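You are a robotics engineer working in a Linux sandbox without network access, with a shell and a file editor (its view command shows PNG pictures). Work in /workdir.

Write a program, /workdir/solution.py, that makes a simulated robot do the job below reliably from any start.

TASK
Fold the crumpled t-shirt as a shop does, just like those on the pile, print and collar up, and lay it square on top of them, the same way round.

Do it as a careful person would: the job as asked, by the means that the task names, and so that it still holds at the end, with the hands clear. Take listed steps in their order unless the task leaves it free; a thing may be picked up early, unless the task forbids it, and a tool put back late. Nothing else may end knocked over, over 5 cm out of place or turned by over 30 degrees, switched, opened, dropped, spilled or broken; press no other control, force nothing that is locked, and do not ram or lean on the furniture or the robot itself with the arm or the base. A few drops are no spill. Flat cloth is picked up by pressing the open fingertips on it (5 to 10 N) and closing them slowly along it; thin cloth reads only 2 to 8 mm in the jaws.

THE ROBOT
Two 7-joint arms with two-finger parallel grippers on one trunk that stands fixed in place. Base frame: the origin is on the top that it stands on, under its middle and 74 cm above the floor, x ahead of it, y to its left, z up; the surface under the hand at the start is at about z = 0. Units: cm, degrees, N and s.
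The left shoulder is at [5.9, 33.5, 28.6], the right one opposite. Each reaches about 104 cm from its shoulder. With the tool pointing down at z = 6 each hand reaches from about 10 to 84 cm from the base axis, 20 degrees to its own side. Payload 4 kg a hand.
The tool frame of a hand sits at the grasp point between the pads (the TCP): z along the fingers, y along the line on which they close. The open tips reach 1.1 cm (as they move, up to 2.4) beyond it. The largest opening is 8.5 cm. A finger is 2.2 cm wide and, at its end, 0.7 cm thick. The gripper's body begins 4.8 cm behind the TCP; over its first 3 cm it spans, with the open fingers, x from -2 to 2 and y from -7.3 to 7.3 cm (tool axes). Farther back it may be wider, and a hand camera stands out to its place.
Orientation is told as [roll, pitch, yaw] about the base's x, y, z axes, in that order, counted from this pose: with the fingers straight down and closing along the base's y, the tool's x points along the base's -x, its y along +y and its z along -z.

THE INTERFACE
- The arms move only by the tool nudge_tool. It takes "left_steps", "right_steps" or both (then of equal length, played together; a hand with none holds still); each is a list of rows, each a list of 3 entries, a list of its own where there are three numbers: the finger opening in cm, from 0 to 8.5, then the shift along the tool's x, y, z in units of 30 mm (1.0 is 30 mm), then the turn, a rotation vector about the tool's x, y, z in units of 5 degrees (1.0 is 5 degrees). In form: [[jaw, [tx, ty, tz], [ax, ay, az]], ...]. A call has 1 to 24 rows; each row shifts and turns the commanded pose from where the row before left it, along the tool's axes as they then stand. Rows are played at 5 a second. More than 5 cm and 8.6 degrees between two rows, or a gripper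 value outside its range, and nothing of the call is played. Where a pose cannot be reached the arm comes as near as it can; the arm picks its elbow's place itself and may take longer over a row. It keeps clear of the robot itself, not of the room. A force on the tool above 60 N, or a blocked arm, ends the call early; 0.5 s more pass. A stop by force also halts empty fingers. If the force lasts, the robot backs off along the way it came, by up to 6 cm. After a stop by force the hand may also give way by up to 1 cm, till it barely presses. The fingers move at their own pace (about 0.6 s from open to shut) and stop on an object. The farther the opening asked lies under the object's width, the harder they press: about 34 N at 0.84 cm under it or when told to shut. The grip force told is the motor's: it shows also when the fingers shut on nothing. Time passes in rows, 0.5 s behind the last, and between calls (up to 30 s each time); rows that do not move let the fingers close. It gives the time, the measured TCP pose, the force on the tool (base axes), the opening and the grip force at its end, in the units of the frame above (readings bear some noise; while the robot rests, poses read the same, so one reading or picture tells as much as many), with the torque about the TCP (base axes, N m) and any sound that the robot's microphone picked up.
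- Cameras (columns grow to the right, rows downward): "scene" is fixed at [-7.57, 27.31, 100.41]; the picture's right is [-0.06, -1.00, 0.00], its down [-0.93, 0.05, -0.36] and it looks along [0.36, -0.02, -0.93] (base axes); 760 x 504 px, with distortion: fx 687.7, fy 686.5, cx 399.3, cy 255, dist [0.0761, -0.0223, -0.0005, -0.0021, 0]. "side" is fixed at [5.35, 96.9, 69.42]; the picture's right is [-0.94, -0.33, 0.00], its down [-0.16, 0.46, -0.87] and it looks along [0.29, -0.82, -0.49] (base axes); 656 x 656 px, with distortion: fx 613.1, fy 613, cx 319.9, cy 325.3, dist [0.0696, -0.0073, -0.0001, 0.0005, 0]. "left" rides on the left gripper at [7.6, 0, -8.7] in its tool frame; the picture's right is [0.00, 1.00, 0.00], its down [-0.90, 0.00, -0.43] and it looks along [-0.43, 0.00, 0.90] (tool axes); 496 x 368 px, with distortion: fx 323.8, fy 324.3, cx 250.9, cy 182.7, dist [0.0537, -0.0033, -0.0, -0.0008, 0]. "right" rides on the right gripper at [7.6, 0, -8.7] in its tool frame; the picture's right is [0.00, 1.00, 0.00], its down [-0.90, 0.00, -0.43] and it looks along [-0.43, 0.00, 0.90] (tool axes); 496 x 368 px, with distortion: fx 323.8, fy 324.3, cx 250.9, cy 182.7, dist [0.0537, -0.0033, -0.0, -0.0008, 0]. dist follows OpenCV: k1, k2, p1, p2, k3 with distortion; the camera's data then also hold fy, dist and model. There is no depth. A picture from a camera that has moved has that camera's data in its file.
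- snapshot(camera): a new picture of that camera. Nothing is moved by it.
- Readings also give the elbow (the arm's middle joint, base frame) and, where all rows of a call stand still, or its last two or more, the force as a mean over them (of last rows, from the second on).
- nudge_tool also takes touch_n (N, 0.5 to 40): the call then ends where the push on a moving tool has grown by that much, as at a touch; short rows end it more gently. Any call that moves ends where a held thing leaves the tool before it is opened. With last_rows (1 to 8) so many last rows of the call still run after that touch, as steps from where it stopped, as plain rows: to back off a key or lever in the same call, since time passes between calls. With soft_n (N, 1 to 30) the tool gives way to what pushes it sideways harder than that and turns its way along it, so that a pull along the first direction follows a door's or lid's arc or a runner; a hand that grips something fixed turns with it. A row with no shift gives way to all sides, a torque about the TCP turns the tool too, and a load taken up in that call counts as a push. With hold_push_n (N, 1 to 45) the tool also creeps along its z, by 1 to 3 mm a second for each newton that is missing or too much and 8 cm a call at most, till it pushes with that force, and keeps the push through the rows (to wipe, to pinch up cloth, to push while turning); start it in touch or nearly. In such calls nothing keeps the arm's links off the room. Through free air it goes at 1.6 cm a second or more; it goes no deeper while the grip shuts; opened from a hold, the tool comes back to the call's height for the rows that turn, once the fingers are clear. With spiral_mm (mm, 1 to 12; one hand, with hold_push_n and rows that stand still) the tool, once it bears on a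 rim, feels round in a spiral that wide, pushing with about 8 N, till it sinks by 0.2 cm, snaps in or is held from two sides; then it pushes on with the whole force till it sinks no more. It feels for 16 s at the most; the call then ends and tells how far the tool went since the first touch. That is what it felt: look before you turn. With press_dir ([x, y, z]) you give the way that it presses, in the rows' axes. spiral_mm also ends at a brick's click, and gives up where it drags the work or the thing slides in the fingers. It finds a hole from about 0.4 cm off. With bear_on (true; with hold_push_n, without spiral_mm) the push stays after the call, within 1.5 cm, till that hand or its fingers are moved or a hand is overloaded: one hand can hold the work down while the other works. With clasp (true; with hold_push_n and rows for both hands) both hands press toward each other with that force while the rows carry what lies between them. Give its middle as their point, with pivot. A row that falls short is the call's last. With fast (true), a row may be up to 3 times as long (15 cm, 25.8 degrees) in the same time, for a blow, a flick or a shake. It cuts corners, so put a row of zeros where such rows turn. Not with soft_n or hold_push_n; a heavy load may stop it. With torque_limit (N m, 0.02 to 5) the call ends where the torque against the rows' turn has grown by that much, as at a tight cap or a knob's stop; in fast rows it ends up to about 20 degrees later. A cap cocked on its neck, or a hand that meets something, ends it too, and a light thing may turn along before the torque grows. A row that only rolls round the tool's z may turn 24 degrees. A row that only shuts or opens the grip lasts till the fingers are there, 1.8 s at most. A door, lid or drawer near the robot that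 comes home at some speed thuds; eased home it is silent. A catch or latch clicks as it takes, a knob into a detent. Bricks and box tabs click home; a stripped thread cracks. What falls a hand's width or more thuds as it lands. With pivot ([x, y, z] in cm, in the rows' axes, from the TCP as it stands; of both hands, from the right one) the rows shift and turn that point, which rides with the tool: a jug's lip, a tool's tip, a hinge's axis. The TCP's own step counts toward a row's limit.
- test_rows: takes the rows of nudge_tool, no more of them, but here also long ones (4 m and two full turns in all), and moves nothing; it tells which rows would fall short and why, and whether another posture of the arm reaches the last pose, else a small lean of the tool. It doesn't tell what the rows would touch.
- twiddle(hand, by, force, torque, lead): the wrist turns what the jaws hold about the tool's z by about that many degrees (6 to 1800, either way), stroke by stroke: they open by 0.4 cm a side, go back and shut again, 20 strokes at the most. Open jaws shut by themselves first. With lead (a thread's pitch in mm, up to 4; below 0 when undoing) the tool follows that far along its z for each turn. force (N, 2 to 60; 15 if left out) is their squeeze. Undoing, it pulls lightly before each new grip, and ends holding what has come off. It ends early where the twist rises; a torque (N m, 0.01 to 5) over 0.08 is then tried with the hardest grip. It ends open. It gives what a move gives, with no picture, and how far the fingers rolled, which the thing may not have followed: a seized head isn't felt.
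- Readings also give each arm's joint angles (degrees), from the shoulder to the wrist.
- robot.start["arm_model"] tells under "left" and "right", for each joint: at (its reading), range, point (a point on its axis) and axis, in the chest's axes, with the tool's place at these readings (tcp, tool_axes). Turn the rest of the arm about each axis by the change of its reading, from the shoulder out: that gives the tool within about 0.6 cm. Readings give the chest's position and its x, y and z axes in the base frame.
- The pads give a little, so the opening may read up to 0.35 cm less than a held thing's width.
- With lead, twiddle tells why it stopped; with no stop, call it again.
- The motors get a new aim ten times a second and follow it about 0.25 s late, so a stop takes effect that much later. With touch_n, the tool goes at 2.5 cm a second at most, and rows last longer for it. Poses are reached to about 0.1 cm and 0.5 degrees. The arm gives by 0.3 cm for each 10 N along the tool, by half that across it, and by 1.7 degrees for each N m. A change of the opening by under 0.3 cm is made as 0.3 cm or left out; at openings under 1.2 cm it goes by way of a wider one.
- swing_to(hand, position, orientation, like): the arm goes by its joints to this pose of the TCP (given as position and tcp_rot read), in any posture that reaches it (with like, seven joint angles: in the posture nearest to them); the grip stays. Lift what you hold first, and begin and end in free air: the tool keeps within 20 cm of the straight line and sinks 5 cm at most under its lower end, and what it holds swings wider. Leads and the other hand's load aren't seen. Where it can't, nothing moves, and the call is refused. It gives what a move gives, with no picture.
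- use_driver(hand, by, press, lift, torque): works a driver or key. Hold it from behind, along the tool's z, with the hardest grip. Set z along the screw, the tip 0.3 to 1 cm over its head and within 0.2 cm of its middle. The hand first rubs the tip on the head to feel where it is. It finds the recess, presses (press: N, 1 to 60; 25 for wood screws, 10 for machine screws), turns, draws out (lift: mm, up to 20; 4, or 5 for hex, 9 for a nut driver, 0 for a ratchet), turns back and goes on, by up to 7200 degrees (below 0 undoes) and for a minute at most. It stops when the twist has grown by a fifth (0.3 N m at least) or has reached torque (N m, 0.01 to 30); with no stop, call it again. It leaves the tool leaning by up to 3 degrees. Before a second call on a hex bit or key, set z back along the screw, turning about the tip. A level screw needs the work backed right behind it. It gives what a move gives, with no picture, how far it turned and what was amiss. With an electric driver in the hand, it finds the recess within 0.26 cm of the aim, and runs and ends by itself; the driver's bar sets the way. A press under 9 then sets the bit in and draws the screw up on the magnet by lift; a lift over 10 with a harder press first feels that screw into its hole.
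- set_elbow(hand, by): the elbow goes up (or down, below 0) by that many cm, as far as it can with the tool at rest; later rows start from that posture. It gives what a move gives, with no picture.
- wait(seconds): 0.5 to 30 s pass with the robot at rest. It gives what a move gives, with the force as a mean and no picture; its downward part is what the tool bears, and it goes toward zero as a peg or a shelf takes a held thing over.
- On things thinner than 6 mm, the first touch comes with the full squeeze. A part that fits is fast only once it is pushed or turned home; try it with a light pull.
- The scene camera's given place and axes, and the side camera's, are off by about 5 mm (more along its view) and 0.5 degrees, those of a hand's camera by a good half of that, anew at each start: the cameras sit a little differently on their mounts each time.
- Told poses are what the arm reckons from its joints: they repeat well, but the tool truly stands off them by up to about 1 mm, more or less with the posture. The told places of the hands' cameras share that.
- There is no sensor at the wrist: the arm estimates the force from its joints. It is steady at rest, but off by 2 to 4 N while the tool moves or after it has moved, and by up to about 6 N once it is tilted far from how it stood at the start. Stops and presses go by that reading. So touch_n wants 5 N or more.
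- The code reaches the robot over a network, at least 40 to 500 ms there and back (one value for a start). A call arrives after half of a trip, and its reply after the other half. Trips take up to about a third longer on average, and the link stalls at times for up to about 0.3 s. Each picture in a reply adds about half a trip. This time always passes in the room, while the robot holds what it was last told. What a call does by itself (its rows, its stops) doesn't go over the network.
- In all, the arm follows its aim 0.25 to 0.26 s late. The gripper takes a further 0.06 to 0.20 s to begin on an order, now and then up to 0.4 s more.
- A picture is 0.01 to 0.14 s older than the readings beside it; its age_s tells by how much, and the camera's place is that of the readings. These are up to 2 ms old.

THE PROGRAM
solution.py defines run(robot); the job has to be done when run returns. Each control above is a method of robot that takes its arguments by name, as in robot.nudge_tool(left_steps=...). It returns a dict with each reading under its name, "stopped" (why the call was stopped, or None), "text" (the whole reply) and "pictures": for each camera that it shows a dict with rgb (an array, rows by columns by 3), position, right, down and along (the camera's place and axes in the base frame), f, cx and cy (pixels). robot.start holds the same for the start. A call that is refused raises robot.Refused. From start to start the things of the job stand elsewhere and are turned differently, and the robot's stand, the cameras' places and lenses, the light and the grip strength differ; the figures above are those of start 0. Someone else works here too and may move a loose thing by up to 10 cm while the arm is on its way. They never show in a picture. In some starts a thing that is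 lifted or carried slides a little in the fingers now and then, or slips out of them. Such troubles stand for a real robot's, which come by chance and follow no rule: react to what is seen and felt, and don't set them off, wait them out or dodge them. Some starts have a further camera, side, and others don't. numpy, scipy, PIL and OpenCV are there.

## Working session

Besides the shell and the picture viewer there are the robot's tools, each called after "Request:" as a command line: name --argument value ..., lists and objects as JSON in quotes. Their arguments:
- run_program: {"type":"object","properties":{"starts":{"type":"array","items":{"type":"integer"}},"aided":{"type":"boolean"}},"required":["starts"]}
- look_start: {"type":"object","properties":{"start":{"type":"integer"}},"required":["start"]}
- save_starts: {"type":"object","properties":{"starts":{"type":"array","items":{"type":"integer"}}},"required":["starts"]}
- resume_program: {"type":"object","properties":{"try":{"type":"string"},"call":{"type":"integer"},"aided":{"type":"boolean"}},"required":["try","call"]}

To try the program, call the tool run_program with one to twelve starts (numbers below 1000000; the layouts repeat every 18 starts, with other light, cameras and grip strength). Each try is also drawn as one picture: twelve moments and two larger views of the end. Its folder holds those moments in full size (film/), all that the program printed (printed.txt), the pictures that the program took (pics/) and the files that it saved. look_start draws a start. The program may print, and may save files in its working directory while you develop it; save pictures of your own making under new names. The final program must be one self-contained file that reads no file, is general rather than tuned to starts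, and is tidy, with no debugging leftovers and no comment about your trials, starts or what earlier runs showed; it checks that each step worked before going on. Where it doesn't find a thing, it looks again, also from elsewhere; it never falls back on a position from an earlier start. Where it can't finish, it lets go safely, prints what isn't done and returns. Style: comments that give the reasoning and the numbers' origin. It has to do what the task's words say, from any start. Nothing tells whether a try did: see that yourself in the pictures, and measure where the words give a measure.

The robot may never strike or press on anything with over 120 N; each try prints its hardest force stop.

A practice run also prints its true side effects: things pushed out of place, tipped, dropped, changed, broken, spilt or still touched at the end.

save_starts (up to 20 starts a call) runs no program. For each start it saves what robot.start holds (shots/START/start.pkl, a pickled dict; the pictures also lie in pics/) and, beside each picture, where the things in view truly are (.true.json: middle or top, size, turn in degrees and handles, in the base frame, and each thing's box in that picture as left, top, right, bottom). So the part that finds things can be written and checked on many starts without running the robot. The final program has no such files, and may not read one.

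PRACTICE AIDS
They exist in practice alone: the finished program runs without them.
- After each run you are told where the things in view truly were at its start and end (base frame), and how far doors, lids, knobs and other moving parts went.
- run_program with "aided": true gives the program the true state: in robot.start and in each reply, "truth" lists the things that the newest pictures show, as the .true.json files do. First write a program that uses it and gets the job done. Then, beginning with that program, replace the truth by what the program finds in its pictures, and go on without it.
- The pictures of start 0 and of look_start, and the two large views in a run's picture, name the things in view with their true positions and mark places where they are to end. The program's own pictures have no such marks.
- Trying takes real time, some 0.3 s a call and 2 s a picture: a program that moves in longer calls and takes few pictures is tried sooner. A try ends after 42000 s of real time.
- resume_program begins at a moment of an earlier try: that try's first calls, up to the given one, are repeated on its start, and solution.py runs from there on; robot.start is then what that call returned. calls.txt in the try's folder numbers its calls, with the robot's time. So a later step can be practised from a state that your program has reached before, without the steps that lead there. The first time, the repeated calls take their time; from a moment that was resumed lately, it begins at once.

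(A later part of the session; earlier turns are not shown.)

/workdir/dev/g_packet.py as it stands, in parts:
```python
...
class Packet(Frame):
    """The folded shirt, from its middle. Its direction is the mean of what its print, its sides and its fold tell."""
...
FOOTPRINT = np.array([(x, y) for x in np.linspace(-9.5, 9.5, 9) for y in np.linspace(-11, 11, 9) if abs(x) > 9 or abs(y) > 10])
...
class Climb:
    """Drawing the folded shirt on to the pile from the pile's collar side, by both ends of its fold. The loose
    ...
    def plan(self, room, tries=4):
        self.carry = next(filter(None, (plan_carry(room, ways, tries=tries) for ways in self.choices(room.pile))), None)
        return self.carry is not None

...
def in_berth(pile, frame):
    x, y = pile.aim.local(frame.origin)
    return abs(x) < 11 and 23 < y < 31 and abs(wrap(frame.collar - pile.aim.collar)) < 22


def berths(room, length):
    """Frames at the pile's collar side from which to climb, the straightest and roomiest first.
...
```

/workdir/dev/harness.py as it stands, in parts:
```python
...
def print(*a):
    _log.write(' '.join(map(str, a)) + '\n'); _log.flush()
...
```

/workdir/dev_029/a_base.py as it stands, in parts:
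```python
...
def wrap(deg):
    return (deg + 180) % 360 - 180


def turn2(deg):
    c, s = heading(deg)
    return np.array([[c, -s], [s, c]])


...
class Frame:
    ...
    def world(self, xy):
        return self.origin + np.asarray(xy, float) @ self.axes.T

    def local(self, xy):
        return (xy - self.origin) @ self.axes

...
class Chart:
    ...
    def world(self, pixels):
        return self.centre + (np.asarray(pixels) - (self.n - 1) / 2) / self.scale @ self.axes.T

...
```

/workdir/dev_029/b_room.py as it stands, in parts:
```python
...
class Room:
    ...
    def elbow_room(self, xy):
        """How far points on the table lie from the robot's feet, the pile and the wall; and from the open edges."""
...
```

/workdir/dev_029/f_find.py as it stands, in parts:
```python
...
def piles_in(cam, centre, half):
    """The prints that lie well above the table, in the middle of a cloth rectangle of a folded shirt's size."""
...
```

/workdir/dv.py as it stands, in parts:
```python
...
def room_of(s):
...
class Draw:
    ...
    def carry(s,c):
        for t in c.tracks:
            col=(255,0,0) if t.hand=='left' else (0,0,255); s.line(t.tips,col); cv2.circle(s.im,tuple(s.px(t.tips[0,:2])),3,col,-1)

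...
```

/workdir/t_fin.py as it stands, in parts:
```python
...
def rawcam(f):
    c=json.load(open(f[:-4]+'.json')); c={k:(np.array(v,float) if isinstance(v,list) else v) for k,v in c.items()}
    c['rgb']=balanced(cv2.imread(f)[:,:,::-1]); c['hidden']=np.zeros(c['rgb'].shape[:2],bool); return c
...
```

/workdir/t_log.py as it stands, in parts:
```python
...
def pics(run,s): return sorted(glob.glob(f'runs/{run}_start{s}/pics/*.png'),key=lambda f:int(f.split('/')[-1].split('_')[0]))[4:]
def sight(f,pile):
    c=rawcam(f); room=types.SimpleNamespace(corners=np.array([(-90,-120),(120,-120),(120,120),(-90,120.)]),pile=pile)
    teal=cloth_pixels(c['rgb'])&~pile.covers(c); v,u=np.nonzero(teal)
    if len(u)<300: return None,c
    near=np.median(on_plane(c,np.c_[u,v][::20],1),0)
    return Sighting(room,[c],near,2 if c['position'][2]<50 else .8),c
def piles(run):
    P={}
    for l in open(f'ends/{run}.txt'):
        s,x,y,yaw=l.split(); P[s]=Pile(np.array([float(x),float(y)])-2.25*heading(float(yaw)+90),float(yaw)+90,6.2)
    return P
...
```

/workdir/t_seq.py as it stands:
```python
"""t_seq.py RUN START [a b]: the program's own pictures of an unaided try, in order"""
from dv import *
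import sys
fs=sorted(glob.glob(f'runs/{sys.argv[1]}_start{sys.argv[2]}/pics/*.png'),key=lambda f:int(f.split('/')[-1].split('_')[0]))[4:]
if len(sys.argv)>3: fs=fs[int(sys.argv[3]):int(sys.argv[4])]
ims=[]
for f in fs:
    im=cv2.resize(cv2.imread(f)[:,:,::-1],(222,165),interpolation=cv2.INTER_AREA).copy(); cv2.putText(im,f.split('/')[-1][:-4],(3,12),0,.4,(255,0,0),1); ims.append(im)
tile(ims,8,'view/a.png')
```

```bash
cd /workdir; cat dev/f_find.py; cat dv.py
```

```text
# ---------------------------------------------------------------- finding the pile and the shirt

DISC_RADIUS = 4.68  # of the print's blue disc, measured on the pile's shirts
RING = 3.5 * heading(np.arange(0, 360, 20)).T


def blue_pixels(rgb):
    r, g, b = np.moveaxis(cv2.GaussianBlur(np.asarray(rgb, np.float32), (0, 0), 1.0), -1, 0)
    return (b - g > 0.13 * b + 2) & (g - r > 0.2 * g) & (b > 45)


def read_prints(cam, centre, half, z):
    """Every whole print, taken to lie on the level z: (middle of its disc, bearing of the collar, radius)."""
    chart = Chart(centre, half, 5)
    rgb, free, blue, cloth = chart.warp(cam, z, cam['rgb'], ~cam['hidden'], blue_pixels(cam['rgb']), cloth_pixels(cam['rgb']))
    xy, found = chart.cells(), []
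    blue = shrink(blue * free > 0.5, 1)
    blobs = ndimage.label(grow(blue, 2 * chart.scale))[0] * grow(blue, 1)  # the fish cuts the disc in two
    for i in 1 + np.flatnonzero(np.bincount(blobs.ravel())[1:] > 15 * chart.scale ** 2):
        hull = cv2.convexHull(xy[blobs == i].astype(np.float32))
        moments, reach = cv2.moments(hull), cv2.minEnclosingCircle(hull)[1]
        middle, radius = np.array([moments['m10'], moments['m01']]) / moments['m00'], np.sqrt(moments['m00'] / np.pi)
        if not (3.5 < reach < 6.2 and radius > 0.85 * reach):
            continue
        # The text is a bar paler than the cloth, just beyond the disc on the side away from the collar.
        red = rgb[..., 0] / np.maximum(rgb[..., 1], 1)
        pale = np.clip((red - np.median(red[cloth > 0.5])) / 0.3, 0, 1) * (free > 0.5)
        bar = np.array([(x, y) for x in np.arange(-5, 5.1, 0.5) for y in (-0.4, 0, 0.4)])

        def contrast(a, d):
            rows = [chart.read(pale, middle + (bar - (0, d + e)) @ turn2(a - 90).T).mean() for e in (0, -1.3, 1.4)]
            return rows[0] - max(rows[1:]), a, d

        _, a, d = max(contrast(a, d) for a in range(0, 360, 5) for d in radius * np.arange(1.2, 1.6, 0.1))
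        strength, a, d = max(contrast(a + b, d + e) for b in range(-6, 7) for e in (-0.3, 0, 0.3))
        if strength > 0.3:
            found.append((middle, a + 1, reach))  # the letters' weight slants the bar by a degree
    return found


class Pile(Frame):
    """The top shirt of the pile, from its middle."""
    size = np.array([18.9, 22.9])
    DISC_AT = -2.25  # where a folded shirt's print lies along its length

    def __init__(self, disc_middle, collar, top):
        self.centre, self.top = disc_middle - self.DISC_AT * heading(collar), top
        super().__init__(self.centre, collar)
        # A shirt drawn on to the pile ends about 2 degrees anticlockwise of its way, so the way is turned against that.
        self.aim = Frame(self.world((0.4, 0)), collar - 2)

    def box(self, margin):
        return self.world(np.array([(-1, -1), (1, -1), (1, 1), (-1, 1)]) * (self.size / 2 + margin))

    def distance(self, xy):
        """From its sides, below 0 within them; the lower shirts stand out a little."""
        outside = abs(self.local(xy)) - self.size / 2 - 0.7
        return np.linalg.norm(np.maximum(outside, 0), axis=-1) + np.minimum(outside.max(-1), 0)

    def covers(self, cam):
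        """The pixels of a picture that the pile may fill; its lower shirts stand out by up to a centimetre."""
        outline = project(cam, [at(xy, z) for xy in self.box(0.9) for z in (0, self.top - 1)])
        mask = np.zeros(cam['hidden'].shape, np.uint8)
        if outline.min() > -5e3:
            cv2.fillConvexPoly(mask, cv2.convexHull(outline.astype(np.int32)), 1)
        return mask > 0


def piles_in(cam, centre, half):
    """The prints that lie well above the table, in the middle of a cloth rectangle of a folded shirt's size."""
    found, cloth = [], ndimage.binary_fill_holes(cloth_pixels(cam['rgb']))
    for middle, collar, radius in read_prints(cam, centre, half, 6):
        # A print that looks larger than it is lies nearer to the camera.
        eye, nearer = cam['position'], DISC_RADIUS / radius
        top = eye[2] - (eye[2] - 6) * nearer
        level = (top + 6) / 2 if eye[2] < 55 else 6
        pile = Pile(eye[:2] + (middle - eye[:2]) * (eye[2] - level) / (eye[2] - 6), collar, level)
        ring = np.vstack([np.linspace(a, b, 8) for a, b in zip(pile.box(-2.8), np.roll(pile.box(-2.8), 1, 0))])
        u, v = project(cam, np.c_[ring, np.full(len(ring), level)]).T
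        seen = ndimage.map_coordinates((~cam['hidden']).astype(float), [v, u], order=0) > 0
        if seen.mean() > 0.6 and ndimage.map_coordinates(cloth.astype(float), [v, u], order=0)[seen].mean() > 0.7:
            found.append(pile)
    return found


class Sighting:
    """The shirt as seen from above, put together from one or more pictures."""

    def __init__(self, room, cams, near, z):
        self.chart = chart = Chart(near, 62, 4)
        self.known, cloth, self.blue = np.zeros((3, chart.n, chart.n), bool)
        self.rgb = np.zeros((chart.n, chart.n, 3), np.float32)
        on_table = grow(chart.fill(room.corners), 10 * chart.scale)
        for cam in cams:
            pile = room.pile.covers(cam)
            teal = cloth_pixels(cam['rgb']) & ~pile
            free = ~cam['hidden'] | teal  # nothing on the robot is teal
            rgb, free, teal, blue = chart.warp(cam, z, cam['rgb'], free, teal, blue_pixels(cam['rgb']) & teal)
            new = (free > 0.99) & ~self.known
            self.rgb[new], cloth[new], self.blue[new] = rgb[new], teal[new] > 0.5, blue[new] > 0.5
            self.known |= new
        # White and orange of the print are holes in the teal; a gap in the cloth that shows the table is larger.
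        parts = ndimage.label(grow(shrink(cloth & on_table, 2), 2))[0]
        sizes = np.bincount(parts.ravel(), minlength=2)[1:] / chart.scale ** 2
        self.mask = ndimage.binary_fill_holes(grow(parts == 1 + sizes.argmax(), 2) & cloth & (sizes.max() > 100))
        self.blue &= shrink(self.mask, 2)
        self.area = self.mask.sum() / chart.scale ** 2
        self.points = chart.cells()[self.mask]
        self.cut_off = chart.cells()[grow(self.mask, 2) & ~self.known]
        if self.area:
            self.centre = self.points.mean(0)
            contours = cv2.findContours(self.mask.astype(np.uint8), cv2.RETR_EXTERNAL, cv2.CHAIN_APPROX_NONE)[0]
            self.outline = chart.world(max(contours, key=len)[:, 0])
            self.print = next((p for cam in cams for p in read_prints(cam, self.centre, 30, z)
                               if chart.read(self.blue, p[0] + RING).mean() > 0.5), None)

    def tip_near(self, xy, radius=5.):
        """The outline's sharpest point within this radius, and the direction from it into the cloth."""
        apart = np.linalg.norm(self.outline - xy, axis=1)
        nearby = self.outline[apart <= max(radius, apart.min())]
        inside = np.linalg.norm(self.points[::3] - nearby[:, None], axis=-1) < 5
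        best = inside.sum(1).argmin()
        return nearby[best], unit(self.points[::3][inside[best]].mean(0) - nearby[best])


def note_pile(room, cam):
    """Someone may have moved the pile: take it from any picture that shows it well."""
    found = [p for p in piles_in(cam, room.pile.centre, 26) if np.linalg.norm(p.centre - room.pile.centre) < 14]
    if found:
        room.pile = min(found, key=lambda p: np.linalg.norm(p.centre - room.pile.centre))
    return bool(found)


def survey(arms, cams, pile=None):
    """Finds the table and, unless it is given, the pile; returns where the shirt is."""
    room = arms.room
    for cam in cams:
        room.add(cam)
        room.fit()
    chart, visited = room.chart, []
    cells = chart.cells()
    for _ in range(9):
        room.pile = pile or next((p for cam in cams[::-1] for p in piles_in(cam, room.corners.mean(0), 80)), None)
        on_table = grow(chart.fill(room.corners), 4)
        seen, cloth = np.zeros((2, chart.n, chart.n))
        for cam in cams:
            free = ~cam['hidden'] & ~(room.pile.covers(cam) if room.pile else False)
            free, teal = chart.warp(cam, 2, free, cloth_pixels(cam['rgb']) & free)
            seen, cloth = seen + free, cloth + teal
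        parts, count = ndimage.label(shrink(on_table & (cloth > 0.5 * seen + 0.1), 1))
        blobs = sorted((cells[parts == i + 1] for i in range(count)), key=len, reverse=True)
        blobs = [b.mean(0) for b in blobs if len(b) > 25]
        if room.pile and blobs:
            return blobs[0]
        # Something is missing: look at any cloth not yet seen from above, then at the largest unseen part of the table.
        unseen = ndimage.uniform_filter((grow(on_table, 8) & (seen < 0.5)) + 0.01 * on_table, 31) * shrink(on_table, 10)
        for place in visited:
            unseen[np.linalg.norm(cells - place, axis=-1) < 18] = 0
        places = [b for b in blobs if all(np.linalg.norm(b - v) > 12 for v in visited)]
        visited.append(places[0] if places else cells.reshape(-1, 2)[unseen.argmax()])
        cams.append(look_at(arms, patch(visited[-1], 24)))
        room.fit()
    raise Trouble('the %s was not found' % ('shirt' if room.pile else 'pile'))


def see_shirt(arms, points):
    """Looks at the shirt from above, again and from elsewhere till all of it has been seen.
    Points above the table tell of a folded shirt, which is seen from nearer."""
    room, cams, near = arms.room, [], points.mean(0)[:2]
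    z, heights = (2, (40, 46)) if points[0, 2] else (0.8, (52, 60, 68))
    for attempt in range(4):
        cams.append(look_at(arms, points, heights, avoid=[c['position'] for c in cams]))
        room.fit()
        note_pile(room, cams[-1])
        shirt = Sighting(room, cams, near, z)
        if shirt.area and len(shirt.cut_off) < 24:
            return shirt
        if shirt.area:
            points = np.vstack([patch(xy, 7) for xy in shirt.cut_off[::1 + len(shirt.cut_off) // 5]] + [patch(shirt.centre, 8)])
        else:
            points = patch(near + 18 * heading(120 * attempt), 25)
    if shirt.area:
        return shirt
    raise Trouble('the shirt was not found')


# The right half of the flat shirt, measured from above: x across, y toward the collar, 0 at the neck's middle.
HALF = np.array([(0, 0), (3.5, 0.2), (5.2, 1.0), (13.5, -2.8), (24.2, -10), (19, -18), (15.8, -16.6), (15.8, -41.2)])
PATTERN = np.vstack([HALF, HALF[:0:-1] * (-1, 1)])
HALF_WIDTH, LENGTH, DISC, MIDDLE = 15.8, 41.2, np.array([0, -12.2]), np.array([0, -20])


class Fit(Frame):
    """The pattern laid over a sighting so that as much of their outlines agree as can. Folds only take cloth
    away from the pattern, so outline that falls inside it costs nothing and outline outside it does."""
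    STATIONS = np.arange(-6, -37, -3.)
    sheet = Chart((0, -20), 60, 4)
    inside = sheet.fill(PATTERN)
    distance = (ndimage.distance_transform_edt(~inside) - ndimage.distance_transform_edt(inside)) / sheet.scale

    def __init__(self, shirt):
        """A print that shows whole holds the pattern, to within about 1 cm and 5 degrees."""
        self.shirt, edge = shirt, shirt.outline[::3]

        def agreement(pose):
            return self.merit(self.sheet.read(self.distance, (edge - pose[:2]) @ turn2(pose[2])), 0.9).mean()

        def loss(pose):
            if not shirt.print:
                return -agreement(pose)
            off = pose[:2] + turn2(pose[2]) @ DISC - shirt.print[0]
            return -agreement(pose) + 0.1 * (off @ off + (wrap(pose[2] + 90 - shirt.print[1]) / 8) ** 2)

        starts = self.guesses(edge) if not shirt.print else \
            [np.r_[shirt.print[0] - DISC[1] * heading(shirt.print[1]), shirt.print[1] - 90 + a] for a in (-5, 0, 5)]
        best = min((minimize(loss, p, method='Nelder-Mead',
                             options=dict(initial_simplex=p + np.eye(4, 3) * (1, 1, 3), xatol=.05, fatol=2e-4))
                    for p in starts), key=lambda r: r.fun)
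        self.agreement = agreement(best.x)
        self.place(best.x[:2], best.x[2] + 90)

    def place(self, neck, collar):
        super().__init__(neck, collar)
        self.outline = self.local(self.shirt.outline)

    def edge(self, side):
        """How far out the cloth reaches on this side, from the shoulder to the hem."""
        return np.array([self.side_at(side, y) for y in self.STATIONS])

    def square_up(self, sides):
        """Turns the frame till the folds on these sides run along it, midway between the print and the neck."""
        for _ in range(3):
            collar = self.collar - np.degrees(np.mean([np.polyfit(self.STATIONS, s * self.edge(s), 1)[0] for s in sides]))
            self.place(self.shirt.print[0] - DISC[1] * heading(collar), collar)
        self.place(self.world((self.neck_at(0) / 2, 0)), self.collar)

    def guesses(self, edge):
        grid, trials = Chart(self.shirt.centre, 50, 1), []
        drawn = np.zeros((grid.n, grid.n), np.float32)
        np.add.at(drawn, tuple(np.clip(np.round(grid.pixel(edge)), 0, grid.n - 1).astype(int).T[::-1]), 1)
        wide, offsets = self.merit(self.distance, 1.4), Chart((0, 0), 68, 1).cells()
        for angle in range(0, 360, 6):
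            scores = cv2.matchTemplate(self.sheet.read(wide, offsets @ turn2(angle) + (0, -20)), drawn, cv2.TM_CCORR)
            row, column = np.unravel_index(scores.argmax(), scores.shape)
            middle = self.shirt.centre - (np.array([column, row]) - (len(scores) - 1) / 2)
            trials.append((scores.max(), *(middle + 20 * heading(angle + 90)), angle))
        return [np.array(t[1:]) for t in sorted(trials, reverse=True)[:5]]

    @staticmethod
    def merit(distance, width):
        return np.exp(-(distance / width) ** 2 / 2) - 0.35 * np.clip(distance - 1, 0, 5)

    def shown(self, *corners, within=1.5):
        """The part of this run of the pattern's outline that the sighting's outline follows."""
        points = self.world(np.vstack([np.linspace(a, b, 2 + int(np.linalg.norm(np.subtract(a, b))))
                                       for a, b in zip(corners, corners[1:])]))
        return (np.linalg.norm(points[:, None] - self.shirt.outline, axis=-1).min(1) < within).mean()

    def face_up(self):
        """Whether the body lies print up. Blue at the very outline, with no text to go with it, is on a flap."""
        shirt = self.shirt
        if shirt.print:
            return True
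        cell, red = shirt.chart.scale ** -2, shirt.rgb[..., 0] / np.maximum(shirt.rgb[..., 1], 1)
        text = (red > np.median(red[shirt.mask]) + 0.2) & (red < 1.1) & shrink(shirt.mask, 6) & ~grow(shirt.blue, 5)
        on_flap = (shirt.blue & ~shrink(shirt.mask, 6)).sum() * cell > 1.5
        note('text %.1f blue %.1f' % (text.sum() * cell, shirt.blue.sum() * cell), 'on flap', on_flap)  #DBG
        return text.sum() * cell > 2 or (shirt.blue.sum() * cell > 4 and not on_flap)
import glob,pickle
for _f in sorted(glob.glob('/workdir/dev/[a-h]_*.py')): exec(open(_f).read())
def loadcam(f):
    c=pickle.load(open(f,'rb')); h,w=c['rgb'].shape[:2]
    c['hidden']=np.unpackbits(c['hidden'])[:h*w].reshape(h,w)>0; c['rgb']=c['rgb'].astype(np.float32); return c
def startcams(i):
    d=pickle.load(open(f'/workdir/shots/{i}/start.pkl','rb')); J={h:d[h+'_joint angles'] for h in HANDS}
    return {c:dict(p,rgb=balanced(p['rgb']),hidden=hidden_by_robot(p,c,J)) for c,p in d['pictures'].items()}
def tile(ims,cols,f):
    h=max(i.shape[0] for i in ims); w=max(i.shape[1] for i in ims)
    ims=[np.pad(np.clip(i,0,255).astype(np.uint8),((0,h-i.shape[0]),(0,w-i.shape[1]),(0,0))) for i in ims]
    ims+= [ims[0]*0]*(-len(ims)%cols)
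    cv2.imwrite(f,np.vstack([np.hstack(ims[i:i+cols]) for i in range(0,len(ims),cols)])[:,:,::-1])
import json,time
def truth_of(s):
    T={}
    for f in sorted(glob.glob(f'/workdir/shots/{s}/pics/*.true.json')):
        for t in json.load(open(f))['things']: T[tuple(t['centre'])]=t
    return list(T.values())
def room_of(s):
    import os
    f=f'/tmp/room{s}.pkl'
    room=Room()
    if os.path.exists(f): room.__dict__.update(pickle.load(open(f,'rb')))
    else:
        for c in list(startcams(s).values())+[loadcam(f) for f in sorted(glob.glob(f'/workdir/runs/007_start{s}/cam*.pkl'))]: room.add(c); room.fit()
        pickle.dump({k:v for k,v in room.__dict__.items() if k not in('chart','waiting')},open(f,'wb'))
    T=truth_of(s); P=[t for t in T if 'folded' in t['name']]
    t=max(P,key=lambda t:t['centre'][2]) if P else dict(centre=[.9,52.1],yaw=74)
    room.pile=Pile(np.array(t['centre'][:2])-2.25*heading(t['yaw']+90),t['yaw']+90,6.2)
    return room,[t for t in T if 'neck' in t][0]
class Draw:
    def __init__(s,room,title=''):
        s.im=np.full((450,450,3),255,np.uint8); s.poly(room.corners,(150,150,150)); s.poly(room.pile.box(0),(0,150,150))
        s.line([room.pile.centre,room.pile.centre+11*heading(room.pile.collar)],(0,150,150))
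        for p in((6,33),(6,-33),(0,0)): cv2.circle(s.im,tuple(s.px(p)),12,(0,0,0),1)
        n,o=room.sides[room.back]; t=np.array([-n[1],n[0]]); s.line([n*(o+2)-t*90,n*(o+2)+t*90],(150,80,0))
        cv2.putText(s.im,title,(3,14),0,.45,(0,0,0),1)
    def px(s,p): p=np.asarray(p,float); return np.stack([225-p[...,1]*2.5,270-p[...,0]*2.5],-1).astype(np.int32)
    def poly(s,p,c): cv2.polylines(s.im,[s.px(np.asarray(p)[:,:2])],True,c,1)
    def line(s,p,c): cv2.polylines(s.im,[s.px(np.asarray(p)[:,:2])],False,c,1)
    def carry(s,c):
        for t in c.tracks:
            col=(255,0,0) if t.hand=='left' else (0,0,255); s.line(t.tips,col); cv2.circle(s.im,tuple(s.px(t.tips[0,:2])),3,col,-1)

def on_plane(cam, pixels, z):
    """Where the rays through these pixels meet the level z."""
    K = np.array([[cam['f'], 0, cam['cx']], [0, cam.get('fy', cam['f']), cam['cy']], [0, 0, 1]])
    xy = cv2.undistortPoints(np.asarray(pixels, float).reshape(-1, 1, 2), K,
                             np.asarray(cam.get('dist', np.zeros(5)), float)).reshape(-1, 2)
    ray = xy[:, :1] * cam['right'] + xy[:, 1:] * cam['down'] + cam['along']
    reach = (z - cam['position'][2]) / np.minimum(ray[:, 2], -0.05)
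    return (cam['position'] + ray * reach[:, None])[:, :2]
```

```bash
cd /workdir; cat dev/harness.py; grep -n "HAND_BALLS" -A6 dev/a_base.py | head -30; cat > t_clb.py <<'E'
"""t_clb.py RUN: every climb of an unaided run: packet pose against the pile, jaws' distance from the pile, planned leans"""
from t_log import *
run=sys.argv[1]
for s,pile0 in piles(run).items():
    if len(sys.argv)>2 and s not in sys.argv[2:]: continue
    fs=pics(run,s); room,_=room_of(int(s)%18)
    for i,f in enumerate(fs[:-2]):
        shirt,c=sight(f,pile0)
        if shirt is None or not shirt.area or not shirt.print or shirt.area>620 or c['position'][2]>50: continue
        found=[p for p in piles_in(rawcam(fs[i+1]),pile0.centre,20) if np.linalg.norm(p.centre-pile0.centre)<8]
        n0,n1=(int(g.split('/')[-1].split('_')[0]) for g in fs[i:i+2])
        if not found or n1-n0>5: continue
        pile=found[0]; shirt,c=sight(f,pile)
        if not shirt.print: continue
        p=Packet(shirt)
        if not in_berth(pile,p): continue
        room.pile=pile; cl=Climb(p,p.size[1]); ok=cl.plan(room,tries=8)
        print(s,n0,'pile',pile0.local(pile.centre).round(1),round(wrap(pile.collar-pile0.collar)),'packet',pile.local(p.origin).round(1),round(wrap(p.collar-pile.collar)),p.size.round(1),end=' ')
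        if ok:
            for t in cl.carry.tracks:
                l=t.leans@turn2(pile.collar-90)
                print('|',t.hand[0],(pile.local(t.tips[0,:2])-(0,11.45)).round(1),'close',round(wrap(2*(t.yaws[0]+90-pile.collar))/2),'lean',l[[0,2,-1]].round().astype(int).tolist(),end='')
        print()
E
OMP_NUM_THREADS=1 python3 t_clb.py 029
```

```text
# ======== development harness (not part of the final program)
import time as _time, pickle as _pickle, traceback as _tb, sys as _sys, builtins as _bi
_log = open('log.txt', 'w'); _t0 = _time.time(); _count = [0]
def print(*a):
    _log.write(' '.join(map(str, a)) + '\n'); _log.flush()
class _Spy:
    def __init__(s, r): s._r = r; s.start = r.start; s.Refused = r.Refused; s.truth = r.start.get('truth')
    def __getattr__(s, name):
        def call(**kw):
            _count[0] += 1
            try: l = getattr(s._r, name)(**kw)
            except s.Refused as e:
                _count[0] -= 1; print('   REFUSED', name, str(e)[:300]); raise
            if l.get('truth'): s.truth = l['truth']
            opts = {k: (len(v) if k.endswith('steps') else np.round(v).tolist() if k == 'like' else v) for k, v in kw.items() if k not in ('position', 'orientation')}
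            print(f"   #{_count[0]} {name} {opts} t={l.get('t')} real={_time.time()-_t0:.0f} {l.get('stopped') or ''}")
            if 't' in l:
                for x in l['text'].splitlines():
                    if not x.startswith(('t:', 'left_', 'right_', 'chest')) and 'allow a turn' not in x: print('      !!', x)
                for h in HANDS:
                    if h + '_steps' in kw or kw.get('hand') == h:
                        print('       ', h, l[h + '_position'], l[h + '_tcp_rot'], 'F', l[h + '_force'], 'gap', l[h + '_finger_gap'], l[h + '_finger_force'], 'q', np.round(l[h + '_joint angles']).astype(int).tolist())
                for t in l.get('truth') or []:
                    if 'neck' in t and name == 'nudge_tool': print('        truth', t['own_corners'], t['neck'], t['lies_open'], t['top_z'])
            return l
        return call
_picture = Arms.picture
def _saving_picture(self, name):
    cam = _picture(self, name)
    _pickle.dump(dict(cam, rgb=cam['rgb'].clip(0, 255).astype(np.uint8), hidden=np.packbits(cam['hidden']), truth=self.robot.truth, name=name), open('cam%03d.pkl' % _count[0], 'wb'))
    return cam
Arms.picture = _saving_picture
_run = run
def run(robot):
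    try: _run(_Spy(robot))
    except Exception:
        print(_tb.format_exc()); _bi.print(_tb.format_exc()[-400:])
202:HAND_BALLS = np.array([[0, 2, -1, 2.2], [0, -2, -1, 2.2], [0, 4, -6, 3.4], [0, -4, -6, 3.4], [0, 0, -11, 4.8],
203-                       [8, 0, -9.5, 2.8], [0, 0, -16, 4.6], [5.5, 2.5, -16, 3], [5.5, -2.5, -16, 3],
204-                       [0, 0, -21, 4.6], [0, 0, -26, 4.8], [0, 0, -31, 6]])
205-FEET = np.array([(6, 33, 5), (6, -33, 5), (0, 0, 5.5), (-6, 0, 4)])  # x, y and radius of what stands on the table
206-# Balls that cover the camera mast between the arms, as triangulated from the fixed cameras.
207-MAST = np.array([[1.5, 0, 5, 6], [-6, 0, 7, 6], [-12, 0, 78, 9]]
208-                + [[0.5 - 0.22 * z, 0, z, 3] for z in range(12, 76, 4)])
--
257:    centres = np.concatenate([np.stack(links, -2), tcp[..., None, :] + HAND_BALLS[:, :3] @ np.swapaxes(R, -1, -2)], -2)
258:    radii = np.r_[6, 5.2, 5, 5, 5, 5.5, 7, 5.5, 5, 5, 5, HAND_BALLS[:, 3]]
259-    return np.concatenate([centres, np.broadcast_to(radii[:, None], centres.shape[:-1] + (1,))], -1)
260-
261-
262-def column_balls(hand):
263-    return np.array([[*SHOULDER[hand][:2], z, r] for z, r in ((3, 5), (9, 5), (15, 5), (21, 5.5), (28, 7))])
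264-
--
279:        balls.append(arm[:-len(HAND_BALLS)] if k == name else arm)
280-    balls = np.vstack(balls)
281-    shell = unit([d for d in itertools.product((-1, 0, 1), repeat=3) if any(d)])
282-    for outline in project(cam, balls[:, None, :3] + shell * (balls[:, None, 3:] + 1.5)):
283-        outline = outline[outline[:, 0] > -5e3]
284-        if len(outline) > 2:
285-            cv2.fillConvexPoly(mask, cv2.convexHull(outline.astype(np.int32)), 1)
120 146 pile [ 1.  -1.3] 12 packet [ 0.  25.2] -11 [17.9 23.4] | l [-6.3  4.7] close -26 lean [[-29, 14], [-18, 3], [-5, 28]]| r [5.  2.5] close -26 lean [[-22, 10], [-9, 1], [18, -3]]
121 134 pile [-0.2 -0. ] -1 packet [ 2.7 26.2] -5 [17.4 22.5] | l [-4.7  5.8] close 10 lean [[-8, -1], [-7, -5], [-23, 17]]| r [8.4 4.5] close -5 lean [[0, 0], [0, 0], [-2, -13]]
123 304 pile [0.  0.2] 0 packet [-1.  27.3] -17 [18.1 23.2] 
123 313 pile [-0.   0.2] 0 packet [-4.  27.4] -3 [18.1 23.2] | l [-11.1   6.4] close 12 lean [[-47, -10], [-43, -14], [-43, 15]]| r [2.1 5.7] close -3 lean [[0, 0], [0, 0], [3, -9]]
124 280 pile [-0.5 -1.2] 0 packet [ 0.6 25.8] -12 [19.3 23.9] | l [-8.5  5.7] close 3 lean [[-8, 0], [-9, -2], [-4, 18]]| r [2.8 3.2] close -27 lean [[0, 0], [0, 0], [2, -9]]
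124 645 pile [-0.2 -0.6] -3 packet [-2.2 25.1] -3 [18.3 23.3] | l [-9.3  4. ] close 12 lean [[0, 0], [-2, 9], [-5, 17]]| r [3.8 3.3] close 12 lean [[8, 2], [0, 0], [2, -9]]
125 152 pile [-0.2 -0.5] 3 packet [ 3.1 26.1] -19 [18.5 22.9] | l [-6.4  7.5] close -19 lean [[-23, 8], [-24, 11], [-16, -13]]| r [6.1 3.2] close -34 lean [[0, 0], [0, 0], [8, 16]]
126 145 pile [-0.5 -0.7] 0 packet [ 1.  27.1] -1 [17.1 23.9] | l [-5.8  5.5] close -16 lean [[0, 0], [-9, -3], [-20, 3]]| r [7.4 5.2] close 14 lean [[16, 4], [0, 0], [-17, -5]]
126 537 pile [-0.5 -0.5] -1 packet [ 1.  26.7] -12 [17.5 23.5] | r [-7.6  6.7] close -27 lean [[-7, 4], [-3, 9], [-3, 9]]| l [5.3 3.9] close 3 lean [[8, 0], [-6, -11], [-14, -14]]
127 136 pile [0.1 3.1] -2 packet [ 3.1 26.5] -3 [19.  23.1] | l [-4.1  5.5] close -18 lean [[-38, 13], [-28, -4], [-19, -5]]| r [9.1 4.8] close -3 lean [[0, 0], [0, 0], [-2, -9]]
127 252 pile [-0.1  3.1] -2 packet [ 3.9 26.9] -8 [18.2 23.1] | l [-4.   6.5] close -8 lean [[-32, 4], [-28, -4], [-19, -5]]| r [9.1 4.7] close -8 lean [[0, 0], [0, 0], [-2, -9]]
128 138 pile [0.6 2.8] 4 packet [ 1.5 25.2] -18 [18.4 22.5] | l [-7.7  6.5] close -3 lean [[-40, 2], [-37, 6], [-30, 34]]| r [4.9 2.5] close -33 lean [[-13, 9], [0, 0], [1, -9]]
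128 301 pile [-0.6  1.9] -2 packet [-0.4 27. ] -9 [17.3 22.4] | l [-6.4  6.8] close 6 lean [[-40, -4], [-35, -7], [-35, 39]]| r [5. 5.] close -9 lean [[0, 0], [0, 0], [2, -9]]
129 119 pile [-0.3  0. ] 1 packet [ 1.2 27.2] 0 [17.6 23.2] | l [-5.4  5.7] close 0 lean [[-8, 0], [-15, 10], [-4, 25]]| r [7.8 5.8] close 0 lean [[16, 0], [7, -5], [10, -18]]
131 161 pile [-0.2 -0.1] 0 packet [ 5.2 26.6] 0 [17.3 22.3] | l [-1.4  5.7] close 0 lean [[-8, 0], [-9, -1], [-8, -10]]| r [11.8  5.6] close 0 lean [[0, 0], [0, 0], [-4, 27]]
```

```bash
cd /workdir; tail -24 runs/029_start127/calls.txt; cat > t_bth.py <<'E'
from dv import *
for s in range(18):
    room,_=room_of(s); out=[]
    for i,b in enumerate(berths(room,23)[:14]):
        if Climb(b,23).plan(room):
            bl,ed=room.elbow_room(b.world(FOOTPRINT))
            far=b.world(FOOTPRINT[FOOTPRINT[:,1]>10])
            print(s,i,room.pile.local(b.origin).round(1),round(wrap(b.collar-room.pile.collar)),'far end: blocked %.1f edge %.1f'%tuple(v.min() for v in room.elbow_room(far))); break
    else: print(s,'none')
E
OMP_NUM_THREADS=1 python3 t_bth.py; python3 t_seq.py 029 122 0 56
```

```text
197 634.9 s snapshot
198 643.0 s swing_to
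199 647.1 s swing_to
200 648.6 s nudge_tool
201 650.8 s nudge_tool
202 656.5 s nudge_tool
203 658.4 s nudge_tool
204 659.8 s nudge_tool
205 663.6 s swing_to
206 664.0 s snapshot
207 667.6 s swing_to
208 668.0 s snapshot
209 677.9 s swing_to
210 681.7 s swing_to
211 683.7 s nudge_tool
212 692.0 s nudge_tool
213 694.4 s nudge_tool
214 699.2 s nudge_tool
215 700.9 s nudge_tool
216 702.1 s nudge_tool
217 710.6 s swing_to
218 713.6 s swing_to
219 715.1 s nudge_tool
220 715.5 s snapshot
0 0 [ 1.3 27. ] -2 far end: blocked 2.9 edge -1.1
1 0 [ 1.3 27. ] -2 far end: blocked 17.7 edge 8.9
2 0 [ 1.3 27. ] -2 far end: blocked 11.7 edge 7.7
3 0 [ 1.3 27. ] -2 far end: blocked 1.9 edge -2.1
4 0 [ 1.3 27. ] -2 far end: blocked 4.3 edge 0.3
5 0 [ 7.3 26.8] -2 far end: blocked 0.4 edge -3.6
6 0 [-1.7 27.1] -2 far end: blocked 1.6 edge -2.4
7 0 [ 1.3 27. ] -2 far end: blocked 3.3 edge -0.7
8 0 [-1.7 27.1] -2 far end: blocked 1.1 edge -2.9
9 0 [-1.7 27.1] -2 far end: blocked 2.0 edge -2.0
10 0 [ 1.3 27. ] -2 far end: blocked 13.1 edge 9.1
11 0 [ 1.3 27. ] -2 far end: blocked 1.8 edge -2.2
12 0 [ 1.3 27. ] -2 far end: blocked 1.8 edge -2.2
13 0 [ 1.3 27. ] -2 far end: blocked 11.3 edge 7.3
14 none
15 6 [-1.6 28. ] 6 far end: blocked 12.6 edge 8.6
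16 0 [ 1.3 27. ] -2 far end: blocked 2.9 edge -1.1
17 0 [ 1.3 27. ] -2 far end: blocked 2.4 edge -1.6
```

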